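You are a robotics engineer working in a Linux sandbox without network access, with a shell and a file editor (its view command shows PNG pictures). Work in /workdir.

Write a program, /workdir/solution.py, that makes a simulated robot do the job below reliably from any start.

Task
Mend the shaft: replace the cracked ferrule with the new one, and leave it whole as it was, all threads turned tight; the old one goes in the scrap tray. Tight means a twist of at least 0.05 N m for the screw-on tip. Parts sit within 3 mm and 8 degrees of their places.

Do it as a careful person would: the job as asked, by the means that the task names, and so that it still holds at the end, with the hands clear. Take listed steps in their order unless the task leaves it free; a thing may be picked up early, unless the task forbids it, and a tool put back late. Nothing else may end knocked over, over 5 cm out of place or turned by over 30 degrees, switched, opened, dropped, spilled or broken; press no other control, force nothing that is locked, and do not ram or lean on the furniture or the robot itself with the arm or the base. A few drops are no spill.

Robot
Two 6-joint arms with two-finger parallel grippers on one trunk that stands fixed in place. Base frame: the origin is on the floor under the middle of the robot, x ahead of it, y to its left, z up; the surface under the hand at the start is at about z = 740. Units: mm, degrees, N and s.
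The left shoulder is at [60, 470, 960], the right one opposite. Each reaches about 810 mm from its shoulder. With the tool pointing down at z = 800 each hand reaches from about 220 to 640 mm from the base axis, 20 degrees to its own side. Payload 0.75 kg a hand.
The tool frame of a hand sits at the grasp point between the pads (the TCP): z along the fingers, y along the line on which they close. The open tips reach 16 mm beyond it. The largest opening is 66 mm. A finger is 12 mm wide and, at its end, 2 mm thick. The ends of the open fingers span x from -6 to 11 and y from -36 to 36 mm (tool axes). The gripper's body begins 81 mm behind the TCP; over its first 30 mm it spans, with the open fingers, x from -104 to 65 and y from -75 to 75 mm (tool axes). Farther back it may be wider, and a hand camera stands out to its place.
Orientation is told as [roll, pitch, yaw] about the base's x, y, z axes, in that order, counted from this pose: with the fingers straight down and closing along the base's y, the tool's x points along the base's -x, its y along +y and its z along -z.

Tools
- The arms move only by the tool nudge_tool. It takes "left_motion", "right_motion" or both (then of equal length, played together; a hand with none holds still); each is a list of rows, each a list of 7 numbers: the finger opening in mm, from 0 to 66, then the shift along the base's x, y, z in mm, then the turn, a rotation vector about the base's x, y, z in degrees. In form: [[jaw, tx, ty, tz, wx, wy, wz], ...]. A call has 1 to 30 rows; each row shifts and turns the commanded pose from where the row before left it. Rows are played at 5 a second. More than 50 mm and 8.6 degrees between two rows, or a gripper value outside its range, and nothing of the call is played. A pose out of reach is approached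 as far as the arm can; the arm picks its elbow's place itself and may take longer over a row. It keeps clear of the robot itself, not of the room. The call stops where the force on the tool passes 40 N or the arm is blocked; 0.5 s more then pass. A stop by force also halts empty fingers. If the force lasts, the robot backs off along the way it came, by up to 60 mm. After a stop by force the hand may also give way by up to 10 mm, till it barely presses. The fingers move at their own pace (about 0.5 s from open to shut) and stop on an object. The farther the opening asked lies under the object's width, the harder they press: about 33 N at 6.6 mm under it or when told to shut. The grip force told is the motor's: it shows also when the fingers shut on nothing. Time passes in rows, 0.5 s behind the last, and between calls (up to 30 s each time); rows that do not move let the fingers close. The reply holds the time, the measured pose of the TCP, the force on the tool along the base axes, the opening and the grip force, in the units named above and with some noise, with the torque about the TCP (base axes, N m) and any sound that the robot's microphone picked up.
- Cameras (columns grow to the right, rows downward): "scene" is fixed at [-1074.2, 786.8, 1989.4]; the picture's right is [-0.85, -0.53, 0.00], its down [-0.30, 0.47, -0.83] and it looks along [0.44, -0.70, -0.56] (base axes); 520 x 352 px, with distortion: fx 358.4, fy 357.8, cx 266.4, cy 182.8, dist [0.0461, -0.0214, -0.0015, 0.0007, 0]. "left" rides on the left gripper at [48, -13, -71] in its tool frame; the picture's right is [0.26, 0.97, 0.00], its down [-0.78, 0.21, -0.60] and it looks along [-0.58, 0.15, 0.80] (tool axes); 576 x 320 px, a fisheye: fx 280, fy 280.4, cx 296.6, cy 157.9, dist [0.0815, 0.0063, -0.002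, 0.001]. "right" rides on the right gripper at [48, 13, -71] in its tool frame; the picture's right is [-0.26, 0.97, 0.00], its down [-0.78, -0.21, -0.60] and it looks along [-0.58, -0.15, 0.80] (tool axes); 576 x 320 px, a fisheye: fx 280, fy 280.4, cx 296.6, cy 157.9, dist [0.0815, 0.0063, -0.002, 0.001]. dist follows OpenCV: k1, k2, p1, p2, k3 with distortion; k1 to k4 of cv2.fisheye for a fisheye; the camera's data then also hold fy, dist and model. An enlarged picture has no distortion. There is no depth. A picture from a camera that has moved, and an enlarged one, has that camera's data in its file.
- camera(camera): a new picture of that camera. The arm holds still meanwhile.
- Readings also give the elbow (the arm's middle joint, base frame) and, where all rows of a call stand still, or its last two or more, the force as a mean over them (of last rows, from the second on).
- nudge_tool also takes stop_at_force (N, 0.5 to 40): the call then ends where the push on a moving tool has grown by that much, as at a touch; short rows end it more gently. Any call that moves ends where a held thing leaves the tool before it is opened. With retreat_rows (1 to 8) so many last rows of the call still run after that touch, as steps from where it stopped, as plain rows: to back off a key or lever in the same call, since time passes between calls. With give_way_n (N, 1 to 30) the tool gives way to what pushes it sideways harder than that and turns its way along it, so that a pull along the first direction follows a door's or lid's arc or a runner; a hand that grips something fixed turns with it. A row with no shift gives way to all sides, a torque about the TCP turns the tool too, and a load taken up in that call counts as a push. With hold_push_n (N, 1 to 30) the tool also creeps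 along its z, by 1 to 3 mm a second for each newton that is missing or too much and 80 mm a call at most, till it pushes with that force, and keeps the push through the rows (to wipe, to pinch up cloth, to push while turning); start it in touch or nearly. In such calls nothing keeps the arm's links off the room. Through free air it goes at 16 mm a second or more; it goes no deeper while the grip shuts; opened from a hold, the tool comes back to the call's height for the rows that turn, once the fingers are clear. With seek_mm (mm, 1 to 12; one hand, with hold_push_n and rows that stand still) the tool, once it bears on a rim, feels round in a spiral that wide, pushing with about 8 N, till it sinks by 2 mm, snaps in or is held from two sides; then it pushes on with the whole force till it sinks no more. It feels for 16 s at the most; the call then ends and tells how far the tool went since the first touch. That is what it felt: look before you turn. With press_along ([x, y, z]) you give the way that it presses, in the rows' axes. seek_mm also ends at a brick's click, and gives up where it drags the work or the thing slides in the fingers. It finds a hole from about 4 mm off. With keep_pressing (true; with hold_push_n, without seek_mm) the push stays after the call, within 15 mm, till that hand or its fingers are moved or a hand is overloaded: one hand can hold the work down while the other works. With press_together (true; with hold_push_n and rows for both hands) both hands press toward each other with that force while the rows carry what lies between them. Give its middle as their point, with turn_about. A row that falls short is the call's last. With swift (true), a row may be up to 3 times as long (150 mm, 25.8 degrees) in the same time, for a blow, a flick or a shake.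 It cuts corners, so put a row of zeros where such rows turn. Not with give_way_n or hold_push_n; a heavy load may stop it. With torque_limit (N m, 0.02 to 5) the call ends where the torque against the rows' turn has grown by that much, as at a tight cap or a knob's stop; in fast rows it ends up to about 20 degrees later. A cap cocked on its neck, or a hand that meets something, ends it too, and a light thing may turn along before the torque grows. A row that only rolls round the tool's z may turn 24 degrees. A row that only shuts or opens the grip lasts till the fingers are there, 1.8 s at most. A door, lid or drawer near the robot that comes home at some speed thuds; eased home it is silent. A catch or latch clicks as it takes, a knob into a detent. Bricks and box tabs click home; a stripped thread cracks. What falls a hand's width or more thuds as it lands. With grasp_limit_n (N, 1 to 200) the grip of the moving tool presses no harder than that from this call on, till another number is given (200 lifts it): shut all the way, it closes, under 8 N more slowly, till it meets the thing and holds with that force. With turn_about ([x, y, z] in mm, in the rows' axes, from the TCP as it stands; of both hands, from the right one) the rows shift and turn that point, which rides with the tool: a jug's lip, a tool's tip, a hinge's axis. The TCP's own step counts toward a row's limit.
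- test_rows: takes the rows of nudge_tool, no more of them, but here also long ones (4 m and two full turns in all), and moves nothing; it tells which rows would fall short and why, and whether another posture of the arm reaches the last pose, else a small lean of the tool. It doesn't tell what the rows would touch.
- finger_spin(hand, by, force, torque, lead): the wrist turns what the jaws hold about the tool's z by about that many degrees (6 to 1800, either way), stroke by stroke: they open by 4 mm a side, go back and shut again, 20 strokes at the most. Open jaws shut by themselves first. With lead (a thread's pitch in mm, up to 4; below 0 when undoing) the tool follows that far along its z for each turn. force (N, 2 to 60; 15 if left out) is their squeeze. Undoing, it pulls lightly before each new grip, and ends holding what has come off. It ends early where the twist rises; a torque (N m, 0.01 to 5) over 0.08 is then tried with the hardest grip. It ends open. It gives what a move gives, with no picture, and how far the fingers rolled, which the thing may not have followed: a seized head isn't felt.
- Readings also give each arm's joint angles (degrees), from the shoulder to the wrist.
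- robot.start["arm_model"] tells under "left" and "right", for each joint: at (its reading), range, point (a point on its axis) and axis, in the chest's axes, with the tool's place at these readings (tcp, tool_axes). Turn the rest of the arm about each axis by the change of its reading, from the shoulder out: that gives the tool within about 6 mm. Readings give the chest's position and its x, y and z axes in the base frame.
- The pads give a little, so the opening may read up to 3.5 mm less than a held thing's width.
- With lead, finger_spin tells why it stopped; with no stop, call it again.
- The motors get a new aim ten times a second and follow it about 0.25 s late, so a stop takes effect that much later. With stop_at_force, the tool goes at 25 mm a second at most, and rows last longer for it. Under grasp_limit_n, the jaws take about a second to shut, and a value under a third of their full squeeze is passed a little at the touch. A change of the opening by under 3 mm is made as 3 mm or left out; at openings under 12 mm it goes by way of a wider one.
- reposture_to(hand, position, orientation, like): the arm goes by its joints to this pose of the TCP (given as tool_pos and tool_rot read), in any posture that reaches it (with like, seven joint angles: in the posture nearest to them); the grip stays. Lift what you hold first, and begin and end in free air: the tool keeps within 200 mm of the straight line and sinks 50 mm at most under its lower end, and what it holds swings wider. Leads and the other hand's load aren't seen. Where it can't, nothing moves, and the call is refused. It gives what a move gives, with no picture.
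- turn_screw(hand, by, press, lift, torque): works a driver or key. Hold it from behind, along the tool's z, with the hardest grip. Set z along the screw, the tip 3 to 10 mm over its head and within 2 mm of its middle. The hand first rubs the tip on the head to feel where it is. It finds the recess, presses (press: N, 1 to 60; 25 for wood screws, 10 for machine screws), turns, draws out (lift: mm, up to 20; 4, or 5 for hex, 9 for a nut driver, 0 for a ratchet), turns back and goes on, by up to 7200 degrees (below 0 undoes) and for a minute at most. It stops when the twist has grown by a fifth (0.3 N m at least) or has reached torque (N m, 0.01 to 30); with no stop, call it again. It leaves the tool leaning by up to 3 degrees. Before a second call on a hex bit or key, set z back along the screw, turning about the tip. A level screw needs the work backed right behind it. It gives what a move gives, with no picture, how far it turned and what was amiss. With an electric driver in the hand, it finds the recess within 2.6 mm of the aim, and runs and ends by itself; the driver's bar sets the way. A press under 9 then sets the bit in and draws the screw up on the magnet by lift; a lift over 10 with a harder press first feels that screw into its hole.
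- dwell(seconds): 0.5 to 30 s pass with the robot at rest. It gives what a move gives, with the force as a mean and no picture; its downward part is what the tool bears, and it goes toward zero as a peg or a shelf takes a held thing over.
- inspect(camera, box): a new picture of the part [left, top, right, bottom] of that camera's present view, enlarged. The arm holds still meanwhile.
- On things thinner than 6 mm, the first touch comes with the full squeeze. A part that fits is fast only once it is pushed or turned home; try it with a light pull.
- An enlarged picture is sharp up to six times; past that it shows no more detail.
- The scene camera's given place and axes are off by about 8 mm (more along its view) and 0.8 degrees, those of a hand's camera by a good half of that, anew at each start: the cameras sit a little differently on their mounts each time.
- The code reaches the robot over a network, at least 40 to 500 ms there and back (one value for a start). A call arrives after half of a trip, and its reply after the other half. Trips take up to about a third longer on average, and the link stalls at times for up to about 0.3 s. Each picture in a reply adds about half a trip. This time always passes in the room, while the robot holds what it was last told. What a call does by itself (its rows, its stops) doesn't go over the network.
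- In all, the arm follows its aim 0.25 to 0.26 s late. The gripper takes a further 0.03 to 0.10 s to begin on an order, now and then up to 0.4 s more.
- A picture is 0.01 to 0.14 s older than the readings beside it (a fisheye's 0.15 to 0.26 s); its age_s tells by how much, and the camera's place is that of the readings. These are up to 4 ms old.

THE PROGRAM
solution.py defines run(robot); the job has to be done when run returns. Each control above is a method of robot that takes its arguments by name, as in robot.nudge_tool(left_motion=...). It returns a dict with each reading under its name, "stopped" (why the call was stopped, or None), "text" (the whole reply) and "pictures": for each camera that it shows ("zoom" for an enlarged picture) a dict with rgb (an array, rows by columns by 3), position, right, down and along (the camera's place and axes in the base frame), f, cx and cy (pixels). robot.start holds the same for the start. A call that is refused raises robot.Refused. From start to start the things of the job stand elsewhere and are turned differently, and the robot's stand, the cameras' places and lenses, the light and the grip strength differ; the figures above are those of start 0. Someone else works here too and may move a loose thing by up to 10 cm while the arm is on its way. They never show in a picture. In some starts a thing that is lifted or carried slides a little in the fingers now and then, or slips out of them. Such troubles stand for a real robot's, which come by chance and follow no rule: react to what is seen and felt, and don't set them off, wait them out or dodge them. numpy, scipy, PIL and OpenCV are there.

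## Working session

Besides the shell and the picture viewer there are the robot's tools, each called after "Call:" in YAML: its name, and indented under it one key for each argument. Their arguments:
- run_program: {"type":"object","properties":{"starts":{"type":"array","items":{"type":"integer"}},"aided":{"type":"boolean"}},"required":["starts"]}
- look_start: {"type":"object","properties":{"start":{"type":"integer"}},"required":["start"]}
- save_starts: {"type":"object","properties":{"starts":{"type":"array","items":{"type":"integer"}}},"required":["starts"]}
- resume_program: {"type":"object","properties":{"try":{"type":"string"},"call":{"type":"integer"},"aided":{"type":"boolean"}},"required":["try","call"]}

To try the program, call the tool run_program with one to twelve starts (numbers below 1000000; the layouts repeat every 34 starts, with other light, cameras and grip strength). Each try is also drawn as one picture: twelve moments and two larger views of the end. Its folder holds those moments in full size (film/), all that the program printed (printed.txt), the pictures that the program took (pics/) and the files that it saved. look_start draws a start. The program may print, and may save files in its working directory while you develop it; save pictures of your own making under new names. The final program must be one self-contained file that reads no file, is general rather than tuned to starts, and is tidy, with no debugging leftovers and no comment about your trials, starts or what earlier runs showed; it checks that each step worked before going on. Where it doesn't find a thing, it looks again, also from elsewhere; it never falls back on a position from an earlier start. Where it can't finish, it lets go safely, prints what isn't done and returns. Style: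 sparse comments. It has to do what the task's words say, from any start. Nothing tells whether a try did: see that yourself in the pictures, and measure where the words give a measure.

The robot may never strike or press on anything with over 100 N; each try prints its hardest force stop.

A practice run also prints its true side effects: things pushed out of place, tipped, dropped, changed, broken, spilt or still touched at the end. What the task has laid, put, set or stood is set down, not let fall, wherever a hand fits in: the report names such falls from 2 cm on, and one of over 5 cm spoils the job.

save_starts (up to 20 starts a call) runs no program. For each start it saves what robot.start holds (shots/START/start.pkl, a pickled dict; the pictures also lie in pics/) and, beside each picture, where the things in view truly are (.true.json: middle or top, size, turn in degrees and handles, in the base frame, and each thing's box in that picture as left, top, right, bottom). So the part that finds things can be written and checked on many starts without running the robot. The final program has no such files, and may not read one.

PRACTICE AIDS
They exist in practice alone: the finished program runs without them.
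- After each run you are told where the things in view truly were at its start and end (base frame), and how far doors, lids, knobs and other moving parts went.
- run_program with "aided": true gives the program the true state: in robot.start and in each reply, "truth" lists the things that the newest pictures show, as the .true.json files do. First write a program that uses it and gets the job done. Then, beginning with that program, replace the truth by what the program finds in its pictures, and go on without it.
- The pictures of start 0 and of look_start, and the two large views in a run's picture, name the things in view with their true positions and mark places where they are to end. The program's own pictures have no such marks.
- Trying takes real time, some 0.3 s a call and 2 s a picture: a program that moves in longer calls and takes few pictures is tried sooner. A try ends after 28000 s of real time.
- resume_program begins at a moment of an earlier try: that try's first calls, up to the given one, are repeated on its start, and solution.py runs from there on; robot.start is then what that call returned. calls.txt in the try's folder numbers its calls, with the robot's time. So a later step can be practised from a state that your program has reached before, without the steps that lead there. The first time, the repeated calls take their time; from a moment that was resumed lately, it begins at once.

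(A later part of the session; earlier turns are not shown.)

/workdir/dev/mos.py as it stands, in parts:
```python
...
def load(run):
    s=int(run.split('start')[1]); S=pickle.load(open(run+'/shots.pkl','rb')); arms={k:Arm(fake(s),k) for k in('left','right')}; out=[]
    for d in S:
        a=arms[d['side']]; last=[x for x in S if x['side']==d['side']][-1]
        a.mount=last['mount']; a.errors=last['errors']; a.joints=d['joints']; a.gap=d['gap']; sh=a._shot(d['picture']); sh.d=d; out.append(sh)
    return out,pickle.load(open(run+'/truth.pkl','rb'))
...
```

```bash
cd /workdir && cat src/20_vision.py src/25_bench.py src/27_parts.py
```

```text
# ---------------------------------------------------------------- pictures

class Shot:
    """A hand camera's picture and the pose of the eye that took it."""

    def __init__(self, picture, eye):
        self.rgb = np.asarray(picture["rgb"])[..., :3].astype(np.float32)
        self.smooth = cv2.GaussianBlur(self.rgb, (0, 0), 1.0)
        self.focal = np.array([picture["f"], picture.get("fy", picture["f"])])
        self.centre = np.array([picture["cx"], picture["cy"]])
        self.bend = np.array(picture["dist"]) if picture.get("model") == "fisheye" else None
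        self.size = np.array(self.rgb.shape[1::-1])
        self.clear = np.ones(self.rgb.shape[:2], np.uint8)
        self.eye = eye

    def _bent(self, angle):
        return angle * (1 + sum(k * angle ** (2 * i + 2) for i, k in enumerate(self.bend[:4])))

    def project(self, points):
        flat, depth = points[..., :2], points[..., 2:]
        if self.bend is None:
            return flat / np.maximum(depth, 1.0) * self.focal + self.centre
        spread = np.maximum(np.linalg.norm(flat, axis=-1, keepdims=True), 1e-9)
        return flat / spread * self._bent(np.arctan2(spread, depth)) * self.focal + self.centre

    def ray(self, pixels):
        flat = (np.asarray(pixels, float) - self.centre) / self.focal
        if self.bend is None:
            return unit(np.concatenate([flat, np.ones_like(flat[..., :1])], -1))
        angles = np.linspace(0, 1.5, 300)
        angle = np.interp(np.linalg.norm(flat, axis=-1, keepdims=True), self._bent(angles), angles)
        return np.concatenate([unit(flat) * np.sin(angle), np.cos(angle)], -1)

    def shows(self, pixels):
        inside = ((pixels > 2) & (pixels < self.size - 3)).all(-1)
        at = np.clip(pixels, 0, self.size - 1).astype(int)
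        return inside & (self.clear[at[..., 1], at[..., 0]] > 0)

    def colours(self, pixels):
        grid = np.asarray(pixels, np.float32)
        rows = grid.reshape(-1, grid.shape[-2], 2)
        found = cv2.remap(self.smooth, rows, None, cv2.INTER_LINEAR, borderMode=cv2.BORDER_REPLICATE)
        return found.reshape(*grid.shape[:-1], 3)

    def pixels(self, points):
        return self.project(carry(inverse(self.eye), points))

    def tones(self, points, mat):
        """Redness, blueness and lightness at these points, against the mat's colour."""
        red, green, blue = np.moveaxis(np.log((self.colours(self.pixels(points)) + 4) / (mat + 4)), -1, 0)
        return np.stack([red - green, blue - green, green], -1).astype(np.float32)

    def mat_colour(self):
        red, green, blue = np.moveaxis(self.smooth, 2, 0)
        greens = self.smooth[(green ** 2 > 1.22 * red * blue) & (green > np.maximum(red, 45)) & (green > blue)]
        return np.median(greens, 0) if len(greens) > 3000 else None

    def cover(self, points, margin):
        outline = cv2.convexHull(np.clip(self.pixels(points), -9000, 9000).astype(np.int32))
        cv2.fillConvexPoly(self.clear, outline, 0)
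        cv2.polylines(self.clear, [outline], True, 0, 2 * margin + 1)


# A model maps the eye's place in the thing's frame to its visible edges: rows of point and tangent.

def line(a, b, count):
    points = np.linspace(a, b, count + 2)[1:-1]
    return np.c_[points, np.tile(unit(np.subtract(b, a, dtype=float)), (count, 1))]


def arc(centre, radius, middle, half, count):
    angle = np.radians(middle + np.linspace(-half, half, count, endpoint=half < 180))
    cos, sin, zero = np.cos(angle), np.sin(angle), np.zeros(count)
    return np.c_[np.c_[cos, sin, zero] * radius + centre, -sin, cos, zero]


def flanks(eye, radius, low, high, count):
    spread = np.degrees(np.arccos(min(1.0, radius / max(norm(eye[:2]), 1e-6))))
    feet = arc((0, 0, 0), radius, bearing(eye), spread, 2)[:, :3]
    return np.vstack([line(foot + low * UP, foot + high * UP, count) for foot in feet])


def dome_edges(eye, top):
    radius = (RADIUS ** 2 + DOME_HEIGHT ** 2) / (2 * DOME_HEIGHT)
    way = eye - UP * (top - radius)
    axes = turn(UP * bearing(way)) @ turn((0, np.degrees(np.arccos(unit(way)[2])), 0))
    nearer = radius ** 2 / norm(way)
    ring = arc(UP * nearer, np.sqrt(max(radius ** 2 - nearer ** 2, 0)), 180, 30, 22)
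    ring = np.c_[ring[:, :3] @ axes.T + UP * (top - radius), ring[:, 3:] @ axes.T]
    return ring[ring[:, 2] > top - DOME_HEIGHT]


def unhidden(edges, eye, radius, low, high):
    """The edges that an upright cylinder on the z axis does not hide."""
    start = edges[:, :3]
    way = eye - start
    square = (way[:, :2] ** 2).sum(1)
    middle = -(start[:, :2] * way[:, :2]).sum(1) / square
    spare = middle ** 2 - ((start[:, :2] ** 2).sum(1) - radius ** 2) / square
    half = np.sqrt(np.maximum(spare, 0))
    ends = start[:, 2] + np.clip([middle - half, middle + half], 0, 1) * way[:, 2]
    hidden = (spare > 0) & (middle + half > 0) & (ends.max(0) > low) & (ends.min(0) < high)
    return edges[~hidden]


def finger_edges(gap):
    edges = []
    for side in (-1, 1):
        near = np.array([8.64, side * gap / 2, FINGERTIP])
        far = np.array([-1.2, side * (gap / 2 - 0.15), FINGERTIP - 0.5])
        outer = near + (0, side * 1.78, -0.45)
        edges += [line(near, far, 20), line(near, outer, 4),
                  line(far, far + 22 * np.array([-0.358, side * 0.1, -1]), 20),
                  line(outer, outer + 18 * np.array([0.222, side * 0.4, -1]), 20)]
    return np.vstack(edges)


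def finger_hulls(gap):
    """Convex pieces of the two fingers, each given by cross-sections: z, then the ranges of x and y."""
    pieces = [[(16, -1.2, 8.7, -0.1, 1.8), (-32, -18.5, 19.8, 1.0, 22)],
              [(-30, -18, 20, 1.0, 22), (-42, -23, 28, 1.5, 25), (-54, -25, 30, 2, 26), (-62, -23, 26, 2, 26)],
              [(-60, -21, 22, 2, 26), (-81, -21, 22, 2, 26)]]
    return [np.array([(x, side * (gap / 2 + y), z) for z, *span in piece for x in span[:2] for y in span[2:]])
            for piece in pieces for side in (-1, 1)]


def block_edges(eye, level):
    """The clamp block and the shaft, built up to this level; the frame lies on the table under the shaft."""
    toward = bearing(eye)
    corners = np.array([[23.8, 37.05, 24.95], [23.8, -37.05, 24.95],
                        [-23.8, -37.05, 24.95], [-23.8, 37.05, 24.95]])
    flat = [arc((x, y, 26.25), 3.5, 0, 180, 18) for x in (-15, 15) for y in (-29.05, 29.05)]
    for a, b in zip(corners, np.roll(corners, 1, 0)):
        if (eye - a)[:2] @ (a + b)[:2] < 0:
            flat.append(line(a, b, 24))
    edges = [unhidden(np.vstack(flat), eye, RADIUS + 0.8, 25, 120), flanks(eye, 6.53, 38, 79, 16),
             arc((0, 0, 25.8), 10.95, toward, 80, 30), arc((0, 0, 28.95), 6.6, toward, 65, 14)]
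    edges += [arc(UP * seam, RADIUS, toward, 65, 14) for seam in (80, 100, 108) if seam <= level]
    if level > 80:
        edges.append(flanks(eye, RADIUS, 81, min(level, 108) - 1, 12))
    else:
        edges.append(flanks(eye, 4.0, 88, 98, 6))
    if level < STUD_TOP:
        edges.append(flanks(eye, 2.5, max(level, 102), 112, 6))
    return np.vstack(edges)


def on_picture(shot, model, pose):
    edges = model(inverse(pose)[:3, 3])
    points = edges[:, :3]
    pixels = shot.project(carry(pose, points))
    along = unit(shot.project(carry(pose, points + 0.05 * edges[:, 3:])) - pixels)
    return points, pixels, along[:, ::-1] * (-1, 1)


def edge_peaks(shot, pixels, normals, reach):
    """Offsets along the normals, and the strength of the colour edge at each (0 where none)."""
    steps = np.arange(-reach - 2, reach + 2.1, 0.5)
    across = pixels[:, None] + steps[None, :, None] * normals[:, None]
    sideways = (normals[:, ::-1] * (-1.5, 1.5))[:, None]
    before, middle, after = (shot.colours(across + k * sideways) for k in (-1, 0, 1))
    slope = np.linalg.norm(np.gradient(before + middle + after, axis=1), axis=2) / 1.5
    skew = np.linalg.norm(after - before, axis=2) / 3
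    left, peak, right = slope[:, :-4], slope[:, 2:-2], slope[:, 4:]
    is_peak = (peak >= slope[:, 1:-3]) & (peak > slope[:, 3:-1]) & (peak > 1.6) & (skew[:, 2:-2] < 0.5 * peak)
    shift = np.clip(0.5 * (left - right) / np.minimum(left - 2 * peak + right, -1e-6), -0.5, 0.5)
    return steps[2:-2] + shift, np.where(is_peak, peak, 0.0)


def fit_edges(shot, model, pose, leeway, reaches=(10, 6, 3, 2), anchor=None):
    """Refine a thing's pose in the camera; gives it and the share of its edges that were found.

    leeway is how far the pose may be from anchor, along and about the thing's own axes.
    """
    anchor = pose if anchor is None else anchor
    stiffness = 1.0 / np.square(leeway)
    support = 0.0
    for reach in reaches:
        points, pixels, normals = on_picture(shot, model, pose)
        seen = shot.shows(pixels)
        if seen.sum() < 16:
            return pose, 0.0
        points, pixels, normals = points[seen], pixels[seen], normals[seen]
        offsets, strength = edge_peaks(shot, pixels, normals, reach)
        slopes = np.stack([((shot.project(carry(pose @ twist(step), points)) - pixels) * normals).sum(1)
                           for step in 0.02 * np.eye(6)], 1) / 0.02
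        drift = untwist(inverse(anchor) @ pose)
        merit = strength / (strength + 4.0)
        rows, change = np.arange(len(points)), np.zeros(6)
        for width in np.geomspace(reach, max(0.7, reach / 4), 6):
            misses = offsets - (slopes @ change)[:, None]
            weights = merit / (1 + (misses / width) ** 2) ** 2
            best = weights.argmax(1)
            weighted = slopes.T * weights[rows, best] / max(1.0, width)
            change = np.linalg.solve(weighted @ slopes + np.diag(stiffness),
                                     weighted @ offsets[rows, best] - stiffness * drift)
        pose = pose @ twist(change)
        support = float(((abs(offsets - (slopes @ change)[:, None]) < 1.2) & (strength > 0)).any(1).mean())
    return pose, support


def search_edges(shot, model, poses, reach, keep=1, shrink=3):
    """Slide each guessed pose over the picture by up to reach pixels; gives the best few, moved there."""
    small = cv2.resize(shot.rgb, None, fx=1 / shrink, fy=1 / shrink, interpolation=cv2.INTER_AREA)
    down, right = np.gradient(cv2.GaussianBlur(small, (0, 0), 0.7), axis=(0, 1))
    field = ((right + 1j * down) ** 2).sum(2)
    field *= cv2.resize(shot.clear, small.shape[1::-1], interpolation=cv2.INTER_NEAREST) / (abs(field) + 40)
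    span = int(reach / shrink) + 1
    side = 2 * span + 1
    field = np.pad(field, side).astype(np.complex64)
    found = []
    for pose in poses:
        _, pixels, normals = on_picture(shot, model, pose)
        corners = np.round((pixels + 0.5) / shrink - 0.5).astype(int) + side - span
        total = np.zeros((side, side), np.float32)
        for (u, v), normal in zip(corners, ((normals @ (1, -1j)) ** 2).astype(np.complex64)):
            if 0 <= u <= field.shape[1] - side and 0 <= v <= field.shape[0] - side:
                total += (field[v:v + side, u:u + side] * normal).real
        for _ in range(keep):
            v, u = np.unravel_index(total.argmax(), total.shape)
            middle = pixels.mean(0)
            old, new = shot.ray(middle), shot.ray(middle + shrink * (np.array([u, v]) - span))
            found.append((total[v, u] / len(pixels), frame(axes=turn(np.degrees(np.cross(old, new)))) @ pose))
            total[max(v - 3, 0):v + 4, max(u - 3, 0):u + 4] = -1e9
    return [pose for _, pose in sorted(found, key=lambda item: -item[0])[:keep]]


# ---------------------------------------------------------------- the bench from above

CELL = 1.5
GRID = np.dstack(np.mgrid[170:720:CELL, -420:520:CELL])


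def plane(height):
    return np.dstack([GRID, np.full(GRID.shape[:2], TABLE + height)])


def likeness(tones, hue, width):
    return np.exp(-(np.square(tones[..., :2] - np.float32(hue)).sum(-1) / width ** 2) ** 2)


def disc(outer, inner=-1.0):
    span = np.arange(-int(outer / CELL), int(outer / CELL) + 1) * CELL
    radius = np.hypot(*np.meshgrid(span, span))
    return ((radius <= outer) & (radius > inner)).astype(np.uint8)


def peaks(score, count, apart):
    """The best cells of a map, as (score, index)."""
    score, found = score.copy(), []
    for _ in range(count):
        cell = np.unravel_index(score.argmax(), score.shape)
        found.append((float(score[cell]), cell))
        score[np.linalg.norm(GRID - GRID[cell], axis=2) < apart] = -np.inf
    return found


class TopView:
    """Pictures laid onto a level plane over the table."""

    def __init__(self, shots, height):
        cells = plane(height)
        self.layers = []
        for shot in shots:
            mat = shot.mat_colour()
            weight = shot.shows(shot.pixels(cells)) * (300 / np.linalg.norm(cells - shot.eye[:3, 3], axis=2)) ** 6
            self.layers.append((shot.tones(cells, 128 if mat is None else mat), weight * (mat is not None)))
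        self.weight = sum(weight for _, weight in self.layers) + 1e-12
        self.seen = (self.weight > 1e-6).astype(np.float32)
        self.tones = np.float32(sum(tones * (weight / self.weight)[..., None] for tones, weight in self.layers))
        self.mat = self.seen * likeness(self.tones, MAT, 0.15)
        self.grey = self.seen * likeness(self.tones, (0.18, 0.14), 0.12)

    def rectangle(self, inside, size):
        """For each cell, how well a rectangle of this kind, lying on the mat, fits there, and its yaw."""
        span = np.arange(-56, 57) * CELL
        offsets = np.dstack(np.meshgrid(span, span, indexing="ij"))
        yaws, scores = np.arange(-90, 90, 7.5), []
        for yaw in yaws:
            outside = (abs(offsets @ turn(UP * yaw)[:2, :2]) - np.divide(size, 2)).max(2)
            score = 1.0
            for layer, kernel in ((inside, outside < 0), (self.mat, (outside > 2) & (outside < 12))):
                kernel = kernel / kernel.sum()
                score = score * cv2.filter2D(layer, -1, kernel) / np.maximum(cv2.filter2D(self.seen, -1, kernel), 0.8)
            scores.append(score)
        return np.max(scores, 0), yaws[np.argmax(scores, 0)]

    def tray(self):
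        steel = self.seen * likeness(self.tones, STEEL, 0.11) * (self.tones[..., 2] < 0.33)
        score, yaw = self.rectangle(steel, TRAY[:2])
        (best, cell), = peaks(score, 1, 0)
        return best, frame((*GRID[cell], TABLE), turn(UP * yaw[cell]))

    def leaflet(self):
        """The middle of the leaflet's foot, x pointing behind it, and how far it may reach to each side."""
        paper = self.grey * (self.tones[..., 2] > 0.1) > 0.4
        behind = cv2.filter2D(self.mat, -1, np.ones((45, 1)) / 45, anchor=(0, 0))
        foot = GRID[np.roll(paper, -2, 0) & np.roll(self.mat > 0.5, 2, 0) & (behind < 0.12)]
        best = foot[:0]
        for yaw in np.arange(-45, 45.1, 1.0):
            local = foot @ turn(UP * yaw)[:2, :2]
            counts = np.convolve(np.histogram(local[:, 0], np.arange(0, 900))[0], np.ones(7), "same")
            if counts.max() > len(best):
                best, axes = local[abs(local[:, 0] - counts.argmax() - 0.5) <= 3.5], turn(UP * yaw)
        if len(best) < 280:
            return None
        low, high = np.percentile(best[:, 1], (1, 99))
        middle = axes @ (np.median(best[:, 0]), (low + high) / 2, TABLE)
        return frame(middle, axes), max(LEAFLET_WIDTH - (high - low) / 2, LEAFLET_WIDTH / 2)

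    def room(self):
        """Each cell's distance from anything that is not bare mat."""
        bare = (cv2.GaussianBlur(self.mat, (0, 0), 1.5) > 0.6).astype(np.uint8)
        return cv2.distanceTransform(np.pad(bare, 1), cv2.DIST_L2, 5)[1:-1, 1:-1] * CELL

    def bounds(self):
        """The cells within the mat's outline."""
        inside = np.zeros(GRID.shape[:2], np.uint8)
        return cv2.fillConvexPoly(inside, cv2.convexHull(np.argwhere(self.room().T > 6).astype(np.int32)), 1)

    def specks(self, hue):
        """How much each cell looks like a small thing of this hue."""
        total = 0.0
        for tones, weight in self.layers:
            scaled = np.clip(tones * (250, 250, 70) + 128, 0, 255).astype(np.uint8)
            odd = np.linalg.norm(scaled.astype(np.float32) - cv2.medianBlur(scaled, 25), axis=2)
            odd = cv2.GaussianBlur(np.minimum(odd, 50) * (weight > 0), (0, 0), 2.0)
            ring = disc(20, 16)
            lone = odd - 0.3 * cv2.dilate(odd, ring) - 0.7 * cv2.filter2D(odd, -1, ring / ring.sum())
            alike = cv2.GaussianBlur(likeness(tones, hue, 0.14 + 0.4 * norm(np.subtract(hue, WHITE))), (0, 0), 2.0)
            total = total + cv2.dilate(np.maximum(lone, 0) * (0.2 + alike), disc(4)) * weight / self.weight
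        return total


def sight_shaft(shot, near=None):
    """The likeliest place of a grey block with a blue tip over it, as (score, pose)."""
    low, high = TopView([shot], 25), TopView([shot], 118)
    score, yaw = low.rectangle(low.grey, BLOCK[:2])
    if near is not None:
        score *= np.linalg.norm(GRID - near[:2, 3], axis=2) < 60
    blue = (high.tones[..., 1] - high.tones[..., 0] > 0.25) * high.seen
    blue = cv2.dilate(cv2.blur(blue, (6, 6)), disc(15))
    (best, cell), = peaks(score * (0.4 + 0.6 * blue), 1, 0)
    return best, frame((*GRID[cell], TABLE), turn(UP * yaw[cell]))


# ---------------------------------------------------------------- parts

class Part:
    """A loose part of the shaft. Its frame lies at its middle, with z along its axis."""

    def __init__(self, name, seat, height, bore, mouth, hue):
        self.name, self.seat, self.half = name, seat, height / 2
        self.bore, self.mouth, self.hue = bore, mouth, hue
        self.domed = hue == BLUE
        self.cracked = "cracked" in name
        self.pose, self.mounted = None, False

    def edges(self, eye):
        toward, end = bearing(eye), 1 if eye[2] > 0 else -1
        aslant = norm(eye[:2]) / norm(eye)
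        bevel = 0.0 if self.domed else 0.2
        rims = (bevel - self.half, self.half - (DOME_HEIGHT if self.domed else bevel))
        far, near = rims[::end]
        face = UP * (near + end * bevel)
        dome_shows = self.domed and end > 0
        edges = [arc(UP * near, RADIUS, toward, 80, 16)]
        if self.hue == BRASS:
            edges.append(arc(face, RADIUS - bevel, toward, 80, 12))
        if aslant < 0.91 or not dome_shows:
            edges.append(arc(face, RADIUS - bevel, toward + 180, 75, 26))
        if aslant < 0.96 and not dome_shows:
            edges += [arc(face, self.mouth, 0, 180, 16),
                      arc(face - UP * end * (self.mouth - self.bore), self.bore, toward + 180, 90, 14)]
        if aslant > 0.12:
            edges += [flanks(eye, RADIUS, *rims, int(2 + 2.2 * self.half * aslant)),
                      arc(UP * far, RADIUS, toward, 70, 18)]
        if aslant > 0.12 and self.domed:
            edges += [arc(UP * TIP_SEAM, RADIUS, toward, 70, 14), dome_edges(eye, self.half)]
        return np.vstack(edges)

    def edges_on_stud(self, eye):
        return self.edges(eye) if self.domed else unhidden(self.edges(eye), eye, 2.7, 0, 30)

    def outline(self, pose, margin=0.0):
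        return carry(pose, np.vstack([arc(UP * end * (self.half + margin), RADIUS + margin, 0, 180, 12)[:, :3]
                                      for end in (-1, 1)]))

    def depth(self, axes):
        """How far its lowest point lies under its middle."""
        return self.half * abs(axes[2, 2]) + RADIUS * norm(axes[:2, 2])

    def foot(self):
        return self.pose[2, 3] - self.depth(self.pose) - TABLE

    def rests(self):
        """The ways in which it can stand or lie."""
        lying = [turn(UP * yaw) @ turn((0, 90, 0)) for yaw in range(0, 360 if self.domed else 180, 12)]
        return [np.eye(3)] + [turn((0, 180, 0))] * self.domed + lying

    def side_tones(self, shot, pose, mat):
        toward = bearing(carry(inverse(pose), shot.eye[:3, 3]))
        side = np.stack([arc(UP * z, RADIUS, toward, 68, 61)[:, :3] for z in np.linspace(-0.7, 0.7, 15) * self.half])
        return shot.tones(carry(pose, side), mat)

    def has_colour(self, shot, pose, mat):
        facing = unit(carry(inverse(pose), shot.eye[:3, 3]))[2]
        if self.hue != BRASS and (facing if self.domed else abs(facing)) > 0.6:  # a brass end glares
            end = arc(UP * np.sign(facing) * (self.half - self.domed), 5.5, 0, 180, 30)[None, :, :3]
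            tones = shot.tones(carry(pose, end), mat)
        else:
            tones = self.side_tones(shot, pose, mat)[10:14, 15:-15]
        seen = np.median(tones, (0, 1))[:2]
        return self.hue == min((BLUE, BRASS, WHITE, MAT, WOOD), key=lambda hue: norm(seen - hue))

    def shows_crack(self, shot, pose, mat):
        lightness = np.pad(self.side_tones(shot, pose, mat)[..., 2], ((0, 0), (10, 10)), "edge")
        return np.median(cv2.morphologyEx(lightness, cv2.MORPH_BLACKHAT, np.ones((1, 11), np.uint8)).max(1)) > 0.18

    def is_like(self, shot, pose, mat):
        cracked = self.hue == WHITE and self.shows_crack(shot, pose, mat)
        return self.has_colour(shot, pose, mat) and cracked == self.cracked

    def find(self, shot, guesses, reach):
        """Fits, as (support, pose), within reach mm of poses guessed on the bench; the best first."""
        back = inverse(shot.eye)
        scale = shot.focal[0] / norm(carry(back, guesses[0][:3, 3]))
        fits = []
        for slid in search_edges(shot, self.edges, [back @ guess for guess in guesses], reach * scale,
                                 keep=min(2 * len(guesses), 6), shrink=int(np.clip(scale / 2.5, 1, 4))):
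            slid = shot.eye @ slid
            axes = levelled(slid[:3, :3])
            leeway = (6, 6, 6, 0.05 if abs(axes[2, 2]) > 0.5 else 8, 0.05, 0.05)
            seen, support = fit_edges(shot, self.edges, back @ frame(slid[:3, 3], axes), leeway)
            pose = shot.eye @ seen
            fits.append((support, frame(pose[:3, 3], levelled(pose[:3, :3]))))
        return sorted(fits, key=lambda fit: -fit[0])


def levelled(axes):
    """The nearest way of standing or lying."""
    tilt = 90 * round(tilt_of(axes) / 90)
    return turn(UP * bearing(axes[:, 2]) * (tilt == 90)) @ turn((0, tilt, 0))
```

```bash
cd /workdir && cat dev/dbg.py dev/exp10.py dev/exp9.py dev/off.py dev/mk.sh dev/lg.sh dev/sk.sh; ls runs | tail -30; df -h . | tail -1
```

```text
# ---- development hooks
import pickle as _pk, sys as _sys, traceback as _tb, time as _time
np.set_printoptions(precision=2,suppress=True,linewidth=200)
_N=[0]; _SHOTS=[]; _LOG=[]; _R=[None]; _D=[0]
def log(*a): _LOG.append(' '*_D[0]+' '.join(str(np.round(x,2)) if isinstance(x,(float,np.floating)) else str(x) for x in a))
def draw(shot,items,tag):
    im=np.ascontiguousarray(shot.rgb[...,::-1]).astype(np.uint8)
    for (model,pose),c in zip(items,[(0,0,255),(0,255,255),(255,0,255)]):
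        _,px,_=on_picture(shot,model,pose)
        for u in px[shot.shows(px)]: cv2.circle(im,tuple(int(v) for v in u*16),14,c,-1,16,4)
    cv2.imwrite('v%03d_%s.jpg'%(_R[0].n,tag),im)
def extra(r):
    return ' | '.join(l for l in r['text'].split('\n') if not l.startswith(('left_','right_','chest','time_s','left joints','right joints','truth')))[:200]
class Spy:
    def __init__(s,r): s._r=r; s.start=r.start; s.Refused=r.Refused; s.truth={t['name']:t for t in r.start.get('truth',[])}; s.n=0; s.fresh=set()
    def __getattr__(s,k):
        f=getattr(s._r,k)
        def g(**kw):
            r=f(**kw); s.n+=1
            if r.get('truth'): s.fresh={t['name'] for t in r['truth']}
            for t in r.get('truth') or []: s.truth[t['name']]=t
            return r
        return g
_NAMES={'tip':'screw-on tip','collar':'brass collar'}
def true_of(job,part):
    n=_NAMES.get(part.name,part.name); t=_R[0].truth.get(n)
    if t is None or not hasattr(job,'_S'): return None
    return carry(job.bench.block,np.array(t['centre'])-(*job._S,TABLE)),t['tilt'],t['yaw'],n in _R[0].fresh
def versus(job,part,pose):
    t=true_of(job,part)
    return '' if t is None or pose is None else 'ERR %s tilt %s yaw %s%s'%(pose[:3,3]-t[0],t[1],t[2],'' if t[3] else ' stale')
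_J=[None]
def hook(cls,name,after=None,before=None):
    f=getattr(cls,name)
    def g(self,*a,**k):
        if before: before(self,*a,**k)
        _D[0]+=bool(before)
        try: r=f(self,*a,**k)
        finally: _D[0]-=bool(before)
        if after: after(self,r,*a,**k)
        return r
    setattr(cls,name,g)
def _note(a,r,reply):
    j=_J[0]; s=a.side
    if j is None: return
    o=j.bench.block[:3,3] if j.bench.block is not None else 0
    log('#%d %.0fs'%(_R[0].n,reply['time_s']),s[0],carry(a.pose,(0,0,16))-o,'y%.0f l%.1f'%(wrap(bearing(a.pose[:,1])-90),lean_of(inverse(a.pose))),'F',a.force,'M',reply[s+'_moment'],'g',a.gap,reply[s+'_grasp_force'],extra(reply))
hook(Arm,'note',_note)
hook(Arm,'_shot',lambda a,r,picture:_SHOTS.append(dict(n=_R[0].n,picture={k:v for k,v in picture.items() if k!='rgb'},joints=a.joints,gap=a.gap,side=a.side,mount=a.mount,errors=a.errors.copy(),held=a.held,load=a.load and a.load.name,block=_J[0].bench.block,truth=dict(_R[0].truth))))
hook(Arm,'find_mount',lambda a,r:log('MOUNT',r,untwist(a.mount)))
def _fb(j,r,block,wide=False):
    t=frame(110*UP); log('BLOCK #%d'%_R[0].n,'wide'*wide,r[2],untwist(inverse(block@t)@j.arm.eye@r[1]@t))
    if r[2]<.7: draw(r[0],[(lambda e:block_edges(e,j.level()),r[1])],'block')
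hook(Job,'fit_block',_fb)
_F=[]
_fe=fit_edges
def fit_edges(shot,model,*a,**k):
    r=_fe(shot,model,*a,**k)
    if not _F or _F[0][0] is not shot or _F[0][1]!=model: _F.clear()
    _F.append((shot,model,*r)); return r
def _best(tag):
    b=max(_F,key=lambda f:f[3]); draw(b[0],[(b[1],b[2])],tag); return b[3]
def _looks(p):
    b=max(_F,key=lambda f:f[3]); a=(b[0],b[0].eye@b[2],_J[0].bench.mat); return 'col%d cr%d'%(p.has_colour(*a),p.shows_crack(*a))
hook(Part,'find',lambda p,r,shot,g,reach:log('FIND #%d'%_R[0].n,p.name,_best('find'),r[0][1][:3,3],'tilt',tilt_of(r[0][1]),_looks(p),versus(_J[0],p,r[0][1])))
hook(Job,'see_held',lambda j,r:log('HELD #%d'%_R[0].n,_best('held'),j.arm.held[:3,3],lean_of(j.arm.held),'tilt',tilt_of(j.arm.pose@j.arm.held),versus(j,j.arm.load,j.arm.pose@j.arm.held)))
hook(Arm,'resistance',lambda a,r:log('RESIST','%.3f'%r))
hook(Job,'map_bench',lambda j,r,*a:log('MAP tray',None if j.bench.tray is None else (j.bench.tray[:2,3],versus(j,Part('scrap tray',0,0,0,0,0),j.bench.tray),round(bearing(j.bench.tray[:,0]))),j.bench.leaflet and j.bench.leaflet[0][:2,3]))
hook(Job,'see_on_shaft',lambda j,r,part,*a:log('LIFT #%d'%_R[0].n,part.name,r,'sup',_best('lift'),_looks(part),versus(j,part,raised(j.bench.seat(part),r or 0))))
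hook(Job,'hold',lambda j,r,part:log('HOLD',j.arm.held[:3,3],lean_of(j.arm.held)))
def _fmt(v): return v.name if isinstance(v,Part) else v.side if isinstance(v,Arm) else v[:3,3] if isinstance(v,np.ndarray) and v.shape==(4,4) else '..' if isinstance(v,list) else v
for _n,_f in list(vars(Job).items()):
    if callable(_f) and _n not in('__init__','rise','go','level','fit_block','see_block','see_held','see_on_shaft','unmask','close_in','let_go','work','attempt','hold','go_and_see','use','shut','stroke'):
        hook(Job,_n,lambda j,r,*a,_n=_n,**k:r is None or log('<',_n,_fmt(r)),lambda j,*a,_n=_n,**k:log('>',_n,*map(_fmt,a)))
def _init(j,r,robot):
    _J[0]=j
    if 'cracked ferrule' in robot.truth: j._S=robot.truth['cracked ferrule']['centre'][:2]
hook(Job,'__init__',_init)
def _fs(j,r,*a):
    if 'cracked ferrule' in _R[0].truth: j._S=_R[0].truth['cracked ferrule']['centre'][:2]
    log('STANCE',j.stance,j.bench.block[:3,3],bearing(j.bench.block[:,0]),j.arm.errors)
hook(Job,'find_shaft',_fs)
_ti=Trouble.__init__
def _trouble(s,*a): log('TROUBLE',*a); print('#%d'%_R[0].n,'trouble:',*a); _ti(s,*a)
Trouble.__init__=_trouble
_run=run
def run(robot):
    _R[0]=Spy(robot); t=_time.process_time()
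    try: _run(_R[0])
    except Exception: log(_tb.format_exc()); print(_tb.format_exc()[-300:])
    finally:
        log('TRIM',[a.trim for a in _J[0].arms]); print('calls',_R[0].n,'sim',max(a.reply['time_s'] for a in _J[0].arms),'cpu',round(_time.process_time()-t))
        open('log.txt','w').write('\n'.join(_LOG)+'\n'); _pk.dump(_SHOTS,open('shots.pkl','wb'))

# ---- drop tests over the shaft
_rng=np.random.default_rng(); _DROPS={}
_ga=Spy.__getattr__
def _getattr(s,k):
    g=_ga(s,k)
    if k!='nudge_tool': return g
    def h(**kw):
        j=_J[0]; a=j.arm; key=a.side+'_motion'; rows=kw.get(key)
        if rows and a.load and rows[0][0]==0 and a.height>138 and norm((a.pose@a.held-j.bench.block)[:2,3])<8:
            step=(a.load.name,j.new.mounted)
            if step not in _DROPS:
                _DROPS[step]=1
                if _rng.random()<0.6:
                    d=_rng.uniform(0,14); t=_rng.uniform(0,6.28)
                    g(**{key:[[0.0,float(d*np.cos(t)),float(d*np.sin(t)),0,0,0,0]]+[[0.0]*7]*2+[[17.0]+[0.0]*6]*2})
                    r=g(**{key:[[0.0]*7]*2}); r['stopped']='the held thing left the tool'
                    log('DROP',a.load.name,d)
                    return r
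        return g(**kw)
    return h
Spy.__getattr__=_getattr

# ---- drop tests: the fingers open in mid-carry now and then
_rng=np.random.default_rng(); _DROPS={}
_ga=Spy.__getattr__
def _getattr(s,k):
    g=_ga(s,k)
    if k!='nudge_tool': return g
    def h(**kw):
        j=_J[0]; a=j.arm; key=a.side+'_motion'; rows=kw.get(key)
        if rows and a.load and len(rows)>=6 and rows[0][0]==0:
            step=(a.load.name,j.new.mounted)
            z=a.height+np.cumsum([r[3] for r in rows]); n=int(_rng.integers(2,len(rows)-2))
            if z[n]>50 and _DROPS.get(step,0)<1 and _rng.random()<(0.3 if a.load.half<8 else 0.15):
                _DROPS[step]=_DROPS.get(step,0)+1
                g(**{key:rows[:n]+[[17.0]+r[1:] for r in rows[n:n+2]]})
                r=g(**{key:[[0.0]*7]*2}); r['stopped']='the held thing left the tool'
                log('DROP',a.load.name)
                return r
        return g(**kw)
    return h
Spy.__getattr__=_getattr
import pickle,glob,types,numpy as np
np.set_printoptions(precision=2,suppress=True,linewidth=200)
for _f in sorted(glob.glob('/workdir/src/*.py')): exec(compile(open(_f).read(),_f,'exec'))
def fake(s): return types.SimpleNamespace(start=pickle.load(open(f'/workdir/shots/{s%34}/start.pkl','rb')))
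def shots_of(run):
    S=pickle.load(open(f'/workdir/runs/{run}/shots.pkl','rb')); st=fake(int(run.split('start')[1])); arms={s:Arm(st,s) for s in('left','right')}
    files=sorted(f for f in glob.glob(f'/workdir/runs/{run}/pics/*.png') if not f.split('/')[-1].startswith('000'))
    files.sort(key=lambda f:int(f.split('/')[-1].split('_')[0])); num={s['n']:f for s,f in zip(S,files)}
    def get(n):
        s=next(x for x in S if x['n']==n); a=arms[s['side']]; a.joints,a.gap,a.mount,a.errors,a.held=s['joints'],s['gap'],s['mount'],s['errors'],s['held']
        im=cv2.imread(num[n])
        return a._shot(dict(s['picture'],rgb=im[...,::-1])),a,s
    return get,S,num
#!/bin/bash
cd /workdir; cat src/*.py dev/dbg.py $1 > solution.py; python3 -m py_compile solution.py
#!/bin/bash
# lg.sh run from to : log between call numbers
awk -v a=$2 -v b=$3 '{ if (match($0,/^ *#[0-9]+/)) { n=substr($0,RSTART,RLENGTH); gsub(/[ #]/,"",n); n+=0 } if (n>=a && n<=b) print }' /workdir/runs/$1/log.txt | sed 's/, dtype=float32//; s/array//; s/  */ /g; s/\[ /[/g; s/ \]/]/g' | cut -c1-200
#!/bin/bash
# sk.sh run from to : skeleton of the log
/workdir/dev/lg.sh $1 ${2:-0} ${3:-9999} | grep -v '^ *#' | grep -v 'BLOCK\|swing_back\|< is_bare\|> is_bare\|< survey\|> survey\|< map_bench\|> map_bench'
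030_start13
030_start2
030_start3
030_start4
030_start5
030_start9
031_start14
031_start15
031_start16
031_start18
031_start20
031_start21
031_start23
031_start24
031_start26
031_start8
032_start22
032_start25
032_start27
032_start28
032_start29
032_start30
032_start31
032_start32
033_start14
033_start19
033_start21
033_start3
033_start33
033_start7
/dev/vda        252G  4.7G   77G   6% /
```

```bash
cd /workdir && ls shots/3 shots/3/pics && python3 -c "
import json,glob
for f in glob.glob('shots/3/pics/*scene*.true.json'):
    for t in json.load(open(f)): print(t if isinstance(t,str) else {k:v for k,v in t.items() if k!='box'})
"; for r in runs/03[0-3]_*; do echo $r $(grep -m1 STANCE $r/log.txt | sed 's/  */ /g' | cut -c1-130) $(grep -m1 'MAP' $r/log.txt | sed 's/.*)//'); done
```

```text
shots/3:
pics
start.pkl

shots/3/pics:
000_left.json
000_left.png
000_left.true.json
000_right.json
000_right.png
000_right.true.json
000_scene.json
000_scene.png
000_scene.true.json
time_s
things
runs/030_start1 STANCE (0, np.float64(-169.59011787190698), np.float64(70.40988212809302)) [418.03 49.79 740. ] 2.67 [ -1.93 -0.54 0.96 -3.87 -0.2 [591.41 105.02]
runs/030_start10 STANCE (0, np.float64(-168.1547891052976), np.float64(71.8452108947024)) [433.39 52.95 740. ] 1.09 [-0.9 -0.74 0.77 1.92 1.03 -1.1 [617.49 103.25]
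runs/030_start11 STANCE (0, np.float64(-67.3018077086526), np.float64(172.6981922913474)) [384.39 -44.2 740. ] -0.43 [-0.65 -0.04 0.06 2.05 0.83 -1 [540.9 -42.81]
runs/030_start12 STANCE (0, np.float64(-171.3856631278275), np.float64(68.61433687217249)) [386.84 60.74 740. ] -0.25 [-0.05 -0.2 0.32 3.02 -0.05 - [565.09 32.24]
runs/030_start13 STANCE (0, np.float64(-168.8231397591729), np.float64(71.1768602408271)) [422.23 56.01 740. ] 1.09 [ -1.39 -1.57 1.87 -1.22 -0.81 [516.99 179.23]
runs/030_start2 STANCE (0, np.float64(-66.53581292688202), np.float64(173.46418707311798)) [373.55 -46.81 740. ] -1.63 [ -0.82 -0.67 0.72 -1.19 -0 [510.44 -70.11]
runs/030_start3 STANCE (18, np.float64(-112.95894674598112), np.float64(7.041053254018877)) [417.07 -3.37 740. ] 1.26 [ 0.19 0.08 0.38 -4.25 0.13 [621.04 -26.97]
runs/030_start4 STANCE (0, np.float64(-177.0136850321891), np.float64(62.9863149678109)) [367.42 -3.73 740. ] 4.45 [ -3.21 -0.03 0.13 -3.72 0.88 - [477.84 58.48]
runs/030_start5 STANCE (0, np.float64(-166.4137303422351), np.float64(73.58626965776489)) [438.27 72.58 740. ] -4.29 [ 3.03 -0.07 0.13 5.34 -1.39 [593.57 107.58]
runs/030_start9 STANCE (0, np.float64(-71.4581962444052), np.float64(168.5418037555948)) [ 379.28 -108.48 740. ] -1.48 [ -1.33 0.2 -0.47 1.25 -1.9 [ 501.11 -122.95]
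runs/031_start14 STANCE (18, np.float64(-12.427330452993424), np.float64(107.57266954700657)) [436.57 -57.89 740. ] 0.23 [ -0.77 -0.26 0.43 4.42 -1 [512.53 69.75]
runs/031_start15 STANCE (0, np.float64(-71.51762908355465), np.float64(168.48237091644535)) [429.06 -53.31 740. ] -2.32 [ -2.33 -0.35 0.1 1.07 -1.1 [571.84 -34.94]
runs/031_start16 STANCE (0, np.float64(-164.4739081312686), np.float64(75.52609186873141)) [425.64 111.01 740. ] 4.07 [ -2.57 -0.03 -0.32 -0.86 -1. [550.45 150.68]
runs/031_start18 STANCE (0, np.float64(-70.03714340244093), np.float64(169.96285659755907)) [423.97 -36.9 740. ] 0.26 [ 1.39 0.45 -0.2 -2.26 1.05 1 [566.23 2.36]
runs/031_start20 STANCE (0, np.float64(-164.7627713362803), np.float64(75.2372286637197)) [422.32 110.77 740. ] 6.74 [ -5.45 0.2 -0.24 -2.61 -2.16 [543.98 255.95]
runs/031_start21 STANCE (18, np.float64(-114.05178844917702), np.float64(5.948211550822975)) [386.85 19.22 740. ] 0.86 [-1.81 -0.18 0.24 3.29 -1.67 [558.04 28.99]
runs/031_start23 STANCE (0, np.float64(-69.9075154407363), np.float64(170.0924845592637)) [369.58 -99.95 740. ] 0.29 [ 0.18 -0.26 0.69 -2.36 -1.86 [557.96 -68.68]
runs/031_start24 STANCE (0, np.float64(-168.29046286625953), np.float64(71.70953713374045)) [429.05 55.83 740. ] 1.44 [-0.61 -0.47 0.45 0.37 0.08 - [588.26 58.86]
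runs/031_start26 STANCE (0, np.float64(-168.0576227249642), np.float64(71.9423772750358)) [437.19 50.24 740. ] -1.71 [ 1.65 -0.97 0.68 2.48 2.15 1. [624.42 94.52]
runs/031_start8 STANCE (0, np.float64(-78.73800533911034), np.float64(161.26199466088966)) [ 422.9 -151.71 740. ] -1.6 [ -0.74 -0.04 -0.04 -1.31 - [515.99 -84.72]
runs/032_start22 STANCE (0, np.float64(-167.09523682866606), np.float64(72.90476317133394)) [433.81 67.79 740. ] -0.53 [-0.11 0.12 -0.05 2.85 -1.47 [600.92 52.13]
runs/032_start25 STANCE (0, np.float64(-79.05421225530625), np.float64(160.94578774469375)) [ 441.12 -138.97 740. ] 0.0 [ 0.07 -0.36 0.33 2.85 3.26 [ 524. -151.5]
runs/032_start27 STANCE (0, np.float64(-161.60373924824898), np.float64(78.39626075175103)) [480.56 96.66 740. ] 1.95 [ -1.36 0.18 -0.63 -0.45 1.99 [592.3 134.29]
runs/032_start28 STANCE (0, np.float64(-169.57326596826135), np.float64(70.42673403173863)) [425.95 40.75 740. ] 2.25 [ -2.32 -0.96 1.99 -1.73 1.06 [600.35 61.87]
runs/032_start29 STANCE (0, np.float64(-168.70253029391), np.float64(71.29746970609001)) [425.91 53.56 740. ] 3.05 [ -1.81 0.06 0.18 -1.14 -0.28 -1 [607.7 110.56]
runs/032_start30 STANCE (0, np.float64(-71.10730801921764), np.float64(168.89269198078236)) [426.75 -49.71 740. ] -0.61 [-0.35 -0.5 0.56 0.08 -0.84 [605.07 -19.87]
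runs/032_start31 STANCE (0, np.float64(-161.7526553691796), np.float64(78.24734463082042)) [469.88 104.14 740. ] 2.34 [ -0.98 -0.31 0.1 -2.78 -0.41 [558.18 102.73]
runs/032_start32 STANCE (0, np.float64(-71.33529976099896), np.float64(168.66470023900104)) [434.81 -43.78 740. ] 4.99 [ 4.41 -0.28 0.1 2.07 1.05 4 [525.75 24.1 ]
runs/033_start14 STANCE (18, np.float64(-12.454906529058817), np.float64(107.54509347094118)) [436.71 -58.13 740. ] 0.23 [ -0.75 -0.33 0.46 4.43 -1 [512.86 69.34]
runs/033_start19 STANCE (0, np.float64(-161.66688482483016), np.float64(78.33311517516982)) [475.77 100.09 740. ] -0.21 [ 0.12 -0.29 0.8 -1.33 0.24 [670.5 66.87]
runs/033_start21 STANCE (18, np.float64(-114.06042399311121), np.float64(5.939576006888792)) [386.49 19.57 740. ] 0.78 [-1.62 -0.34 0.49 3.23 -1.77 [557.84 32.6 ]
runs/033_start3 STANCE (18, np.float64(-112.9745814390412), np.float64(7.025418560958805)) [416.9 -3.41 740. ] 1.28 [ 0.23 0.13 0.46 -4.26 -0. 0.0 [621.42 -27.76]
runs/033_start33 STANCE (18, np.float64(-11.730958930223586), np.float64(108.26904106977642)) [429.41 -55.83 740. ] -0.96 [ -0.98 0.39 -0.53 0.96 - [608.27 -37.62]
runs/033_start7 STANCE (0, np.float64(-161.07856029037038), np.float64(78.92143970962962)) [423.04 153.54 740. ] -1.82 [ 2.31 -0.78 -0.34 -1.58 0. [561.62 254.69]
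```

```bash
cd /workdir && dev/sk.sh 033_start14 375 400 | head -40; dev/lg.sh 033_start14 383 392
```

```text
 > lower [431.46 -59.5 878.] 1.5 5.5
 > lower [431.46 -59.5 844.] 1.5 2
 < lower 17.87
 > check_shaft new ferrule
 LIFT #397 new ferrule 0.26 sup 0.98 col1 cr0 ERR [0. 0. 0.26] tilt 0 yaw 16.0
 < check_shaft 0.26
> fit collar
 > fetch collar [436.71 -58.13 840.] ..
 > locate collar
 > examine collar [362.16 -209.8 748.73]
 FIND #399 collar 0.77 [365.43 -211.82 749.96] tilt 0.0 col0 cr0 ERR [2.1 0.6 1.96] tilt 0 yaw -30.0
 < examine False
 #383 782s r [3.65 1.55 126.72] y15 l35.1 F [-0.8 -0.8 1.3] M [-0.05, 0.01, -0.06] g 11.8 19.5 
 #384 784s r [4.05 1.04 124.] y15 l35.1 F [-0.2 -1.2 0.8] M [0.09, 0.01, 0.04] g 11.8 19.3 
 #385 785s r [3.98 1.96 123.48] y15 l35.2 F [0.1 1. 1.2] M [-0.07, 0.02, -0.03] g 11.8 19.4 
 #386 787s r [4.04 1.37 121.54] y15 l35.3 F [0.7 0.8 0.5] M [0.05, 0.0, -0.01] g 11.8 19.3 
 #387 788s r [4.01 1.23 120.25] y15 l35.2 F [-0.6 -1.8 1.4] M [0.0, 0.0, -0.02] g 11.8 19.6 
 #388 790s r [4.16 1.23 119.13] y15 l35.2 F [0.1 0.9 1.3] M [-0.03, 0.05, -0.08] g 11.8 19.7 
 #389 795s r [5.86 2.54 109.28] y15 l36.3 F [-11.5 -13.3 21.3] M [-0.24, 0.07, -0.14] g 11.8 19.4 
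 > lower [431.46 -59.5 844.] 1.5 2
 #390 797s r [4.4 1.07 109.02] y15 l35.1 F [0.2 0.8 -0.9] M [0.01, 0.02, 0.0] g 11.8 19.1 
 #391 798s r [4.67 2.04 108.77] y15 l35.3 F [-2.1 -2.8 5.7] M [-0.14, 0.08, -0.06] g 11.8 19.0 
 < lower 17.87
 #392 799s r [4.08 2.15 106.23] y15 l35.3 F [-0.52 -0.44 2.29] M [-0.02, 0.01, -0.08] g 22.9 0.0 
```

```bash
cd /workdir && for r in runs/03[0-3]_*; do echo $r $(grep -A1 -h -E '^ *(> put_on|< lower|> put_away|> check_shaft)' $r/log.txt | grep -E 'put_on|< lower|put_away|check_shaft' | awk '/put_on/{on=1; printf "%s:",$3} /put_away|check_shaft/{on=0} on&&/lower/{printf "%s ",$3}'); done; dev/lg.sh 033_start14 366 384
```

```text
runs/030_start1 new:6.45 collar:-0.17 tip:-1.21
runs/030_start10 new:3.45 collar:0.1 tip:-1.01
runs/030_start11 new:5.4 collar:-0.38 tip:-1.18
runs/030_start12 new:5.23 collar:-1.0 0.1 tip:-0.49
runs/030_start13 new:5.75 collar:0.0 tip:-1.73
runs/030_start2 new:0.69 collar:0.93 tip:-1.35
runs/030_start3 new:collar:tip:0.82 -0.71
runs/030_start4 new:7.75 collar:-0.12 tip:-1.11
runs/030_start5 new:-0.15 collar:tip:-0.9
runs/030_start9 new:6.14 collar:0.09 tip:-0.84
runs/031_start14 new:7.95 collar:tip:-1.15
runs/031_start15 new:6.24 collar:0.34 tip:-1.4
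runs/031_start16 new:-0.34 collar:0.04 tip:-0.02 -1.5
runs/031_start18 new:7.78 collar:0.18 tip:-1.0
runs/031_start20 new:0.02 collar:tip:-1.42
runs/031_start21 new:-0.19 collar:tip:-0.61
runs/031_start23 new:7.37 collar:0.47 tip:-0.85
runs/031_start24 new:-0.08 collar:0.05 tip:-1.34
runs/031_start26 new:collar:tip:-1.44
runs/031_start8 new:0.12 collar:-0.2 0.01 tip:-0.96
runs/032_start22 new:0.1 collar:0.29 tip:1.17 0.01 1.14 0.27
runs/032_start25 new:-0.37 collar:-0.12 tip:tip:-1.49
runs/032_start27
runs/032_start28 new:collar:collar:-0.24 tip:-1.28
runs/032_start29 new:collar:collar:tip:-1.44
runs/032_start30 new:7.01 collar:-0.06 tip:-1.07
runs/032_start31 new:-0.05 collar:tip:tip:-1.21
runs/032_start32 new:new:0.13 collar:-0.04 tip:-1.36
runs/033_start14 new:17.87 collar:-0.24
runs/033_start19 new:
runs/033_start21 new:
runs/033_start3 new:collar:
runs/033_start33 new:4.9 collar:
runs/033_start7 new:6.34 collar:collar:-0.26 tip:tip:-1.76
 #366 759s r [-121.43 210.37 151.66] y76 l34.5 F [0.5 0.4 -2.7] M [0.08, 0.02, 0.02] g 11.8 19.4 
 HELD #367 0.81 [3.59 -0.03 14.47] 34.96 tilt 0.47 ERR [-0.51 -0.85 -2.11] tilt 0 yaw 67.0
 > put_on new ferrule
 #368 764s r [6.71 2.45 156.53] y15 l35.0 F [2.24 3.79 -0.63] M [0.0, 0.03, -0.04] g 11.8 19.2 
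 #369 765s r [3.25 2.67 140.65] y15 l35.1 F [0.2 -0.2 2.] M [-0.06, 0.02, -0.07] g 11.8 19.3 
 HELD #370 0.78 [3.6 -0.04 14.58] 35.05 tilt 0.27 ERR [-0.37 -0.32 0.74] tilt 1 yaw 6.0
 BLOCK #371 0.88 [0.9 0.18 -0. -0.15 0.17 0.]
 #372 768s r [4.11 1.98 130.39] y15 l34.9 F [-0.1 0.1 0.3] M [-0.06, 0.02, -0.05] g 11.8 19.4 
 #373 769s r [3.81 1.18 130.21] y15 l34.9 F [1.5 2.7 -0.2] M [0.03, 0.03, -0.05] g 11.8 19.0 
 BLOCK #374 0.81 [-0.62 0.03 -1.41 -0.07 -0.01 0.]
 #375 771s r [3.06 1.07 128.94] y15 l35.0 F [-0.9 0.6 0.5] M [-0.03, 0.04, -0.04] g 11.8 19.0 
 #376 773s r [3.05 0.83 128.06] y15 l34.9 F [-0.3 -2.1 1.1] M [-0.02, -0.03, 0.01] g 11.8 19.7 
 #377 774s r [3.45 1.68 128.6] y15 l35.2 F [1. 0.2 0.6] M [-0.05, 0.04, -0.07] g 11.8 19.0 
 #378 775s r [4.28 1.17 128.01] y15 l35.2 F [0.5 0.1 0.7] M [-0.05, 0.05, -0.1] g 11.8 19.1 
 #379 777s r [3.88 0.03 127.35] y15 l35.0 F [-0.7 -1.7 -0.2] M [0.03, -0.02, 0.07] g 11.8 19.1 
 #380 778s r [3.98 -0.11 127.53] y15 l35.0 F [0.3 -0.7 0.1] M [-0.08, 0.05, -0.04] g 11.8 19.7 
 #381 780s r [4.28 1.44 128.86] y15 l35.3 F [-0.5 0.5 -0.9] M [-0.02, 0.01, -0.04] g 11.8 19.3 
 #382 781s r [3.27 0.83 127.09] y15 l35.0 F [0.2 0.8 0.1] M [-0.06, -0.02, -0.01] g 11.8 19.6 
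 > lower [431.46 -59.5 878.] 1.5 5.5
 #383 782s r [3.65 1.55 126.72] y15 l35.1 F [-0.8 -0.8 1.3] M [-0.05, 0.01, -0.06] g 11.8 19.5 
 #384 784s r [4.05 1.04 124.] y15 l35.1 F [-0.2 -1.2 0.8] M [0.09, 0.01, 0.04] g 11.8 19.3 
```

```bash
cd /workdir && python3 -c "
import json,glob
d=json.load(open('shots/3/pics/000_scene.true.json'))
for t in d['things']: print({k:v for k,v in t.items() if k!='box'})
"; cat dev/stats.py | head -30
```

```text
{'name': 'new ferrule', 'centre': [479.0, 174.0, 759.0], 'size': [13.0, 13.0, 20.0], 'yaw': 56.0, 'tilt': 0, 'foot_top_z': [749.0, 769.0]}
{'name': 'brass collar', 'centre': [428.0, 5.0, 844.0], 'size': [13.0, 13.0, 8.0], 'yaw': -90.0, 'tilt': 0, 'foot_top_z': [840.0, 848.0]}
{'name': 'screw-on tip', 'centre': [428.0, 5.0, 854.0], 'size': [13.0, 13.0, 12.0], 'yaw': -90.0, 'tilt': 0, 'foot_top_z': [848.0, 860.0]}
{'name': 'cracked ferrule', 'centre': [428.0, 5.0, 830.0], 'size': [13.0, 13.0, 20.0], 'yaw': -90.0, 'tilt': 0, 'foot_top_z': [820.0, 840.0]}
{'name': 'scrap', 'top': [342.0, -86.0, 744.0], 'size': [104.0, 84.0], 'yaw': -87.0}
{'name': 'scrap tray', 'centre': [342.0, -86.0, 752.0], 'size': [110.0, 90.0, 24.0], 'yaw': -87.0, 'tilt': 0, 'foot_top_z': [740.0, 764.0]}
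{'name': 'tip parts board', 'centre': [497.0, 112.0, 747.0], 'size': [140.0, 130.0, 15.0], 'yaw': -128.0, 'tilt': 0, 'foot_top_z': [740.0, 755.0]}
{'name': 'green tip tin', 'centre': [388.0, 400.0, 749.0], 'size': [45.0, 45.0, 19.0], 'yaw': -90.0, 'tilt': 0, 'foot_top_z': [740.0, 759.0]}
{'name': 'ferrule leaflet', 'centre': [727.0, -15.0, 873.0], 'size': [420.0, 193.0, 265.0], 'yaw': -85.0, 'tilt': 0, 'foot_top_z': [740.0, 1005.0]}
import sys,re,numpy as np
for r in sys.argv[1:]:
    T=open(r+'/log.txt').read(); L=T.split('\n')
    F=[(np.linalg.norm(np.array(m.group(2).split(),float)),int(m.group(1))) for m in re.finditer(r'#(\d+) \d+s .*? F \[(.*?)\]',T)]
    blk=[float(x) for x in re.findall(r'BLOCK #\d+ (?:wide)? ([\d.]+)',T)]
    held=[float(x) for x in re.findall(r'HELD #\d+ ([\d.]+)',T)]
    lift=[float(x) for x in re.findall(r'LIFT #\d+ [a-z ]+ [-\d.]+ sup ([\d.]+)',T)]
    loose=[float(x) for x in re.findall(r'see_loose.*\n *FIND #\d+ [a-z ]+ ([\d.]+)',T)]
    exa=[float(x) for x in re.findall(r'FIND #\d+ [a-z ]+ ([\d.]+).*\n *< examine True',T)]
    run=best=0
    for l in L:
        run=run+1 if re.match(r' *#\d',l) else 0; best=max(best,run)
    print(r[9:],'F%.0f@%d'%max(F),'blk',min(blk),'held',min(held,default=0),'lift',min(lift,default=0),'loose',sorted(loose)[:2],'exam',min(exa,default=0),'miss',T.count('examine False'),'bare',T.count('is_bare False'),'run',best,'low',re.findall(r'< lower (-?\d+\.\d)',T),'chk',re.findall(r'< check_shaft (-?\d+\.\d)',T))
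```

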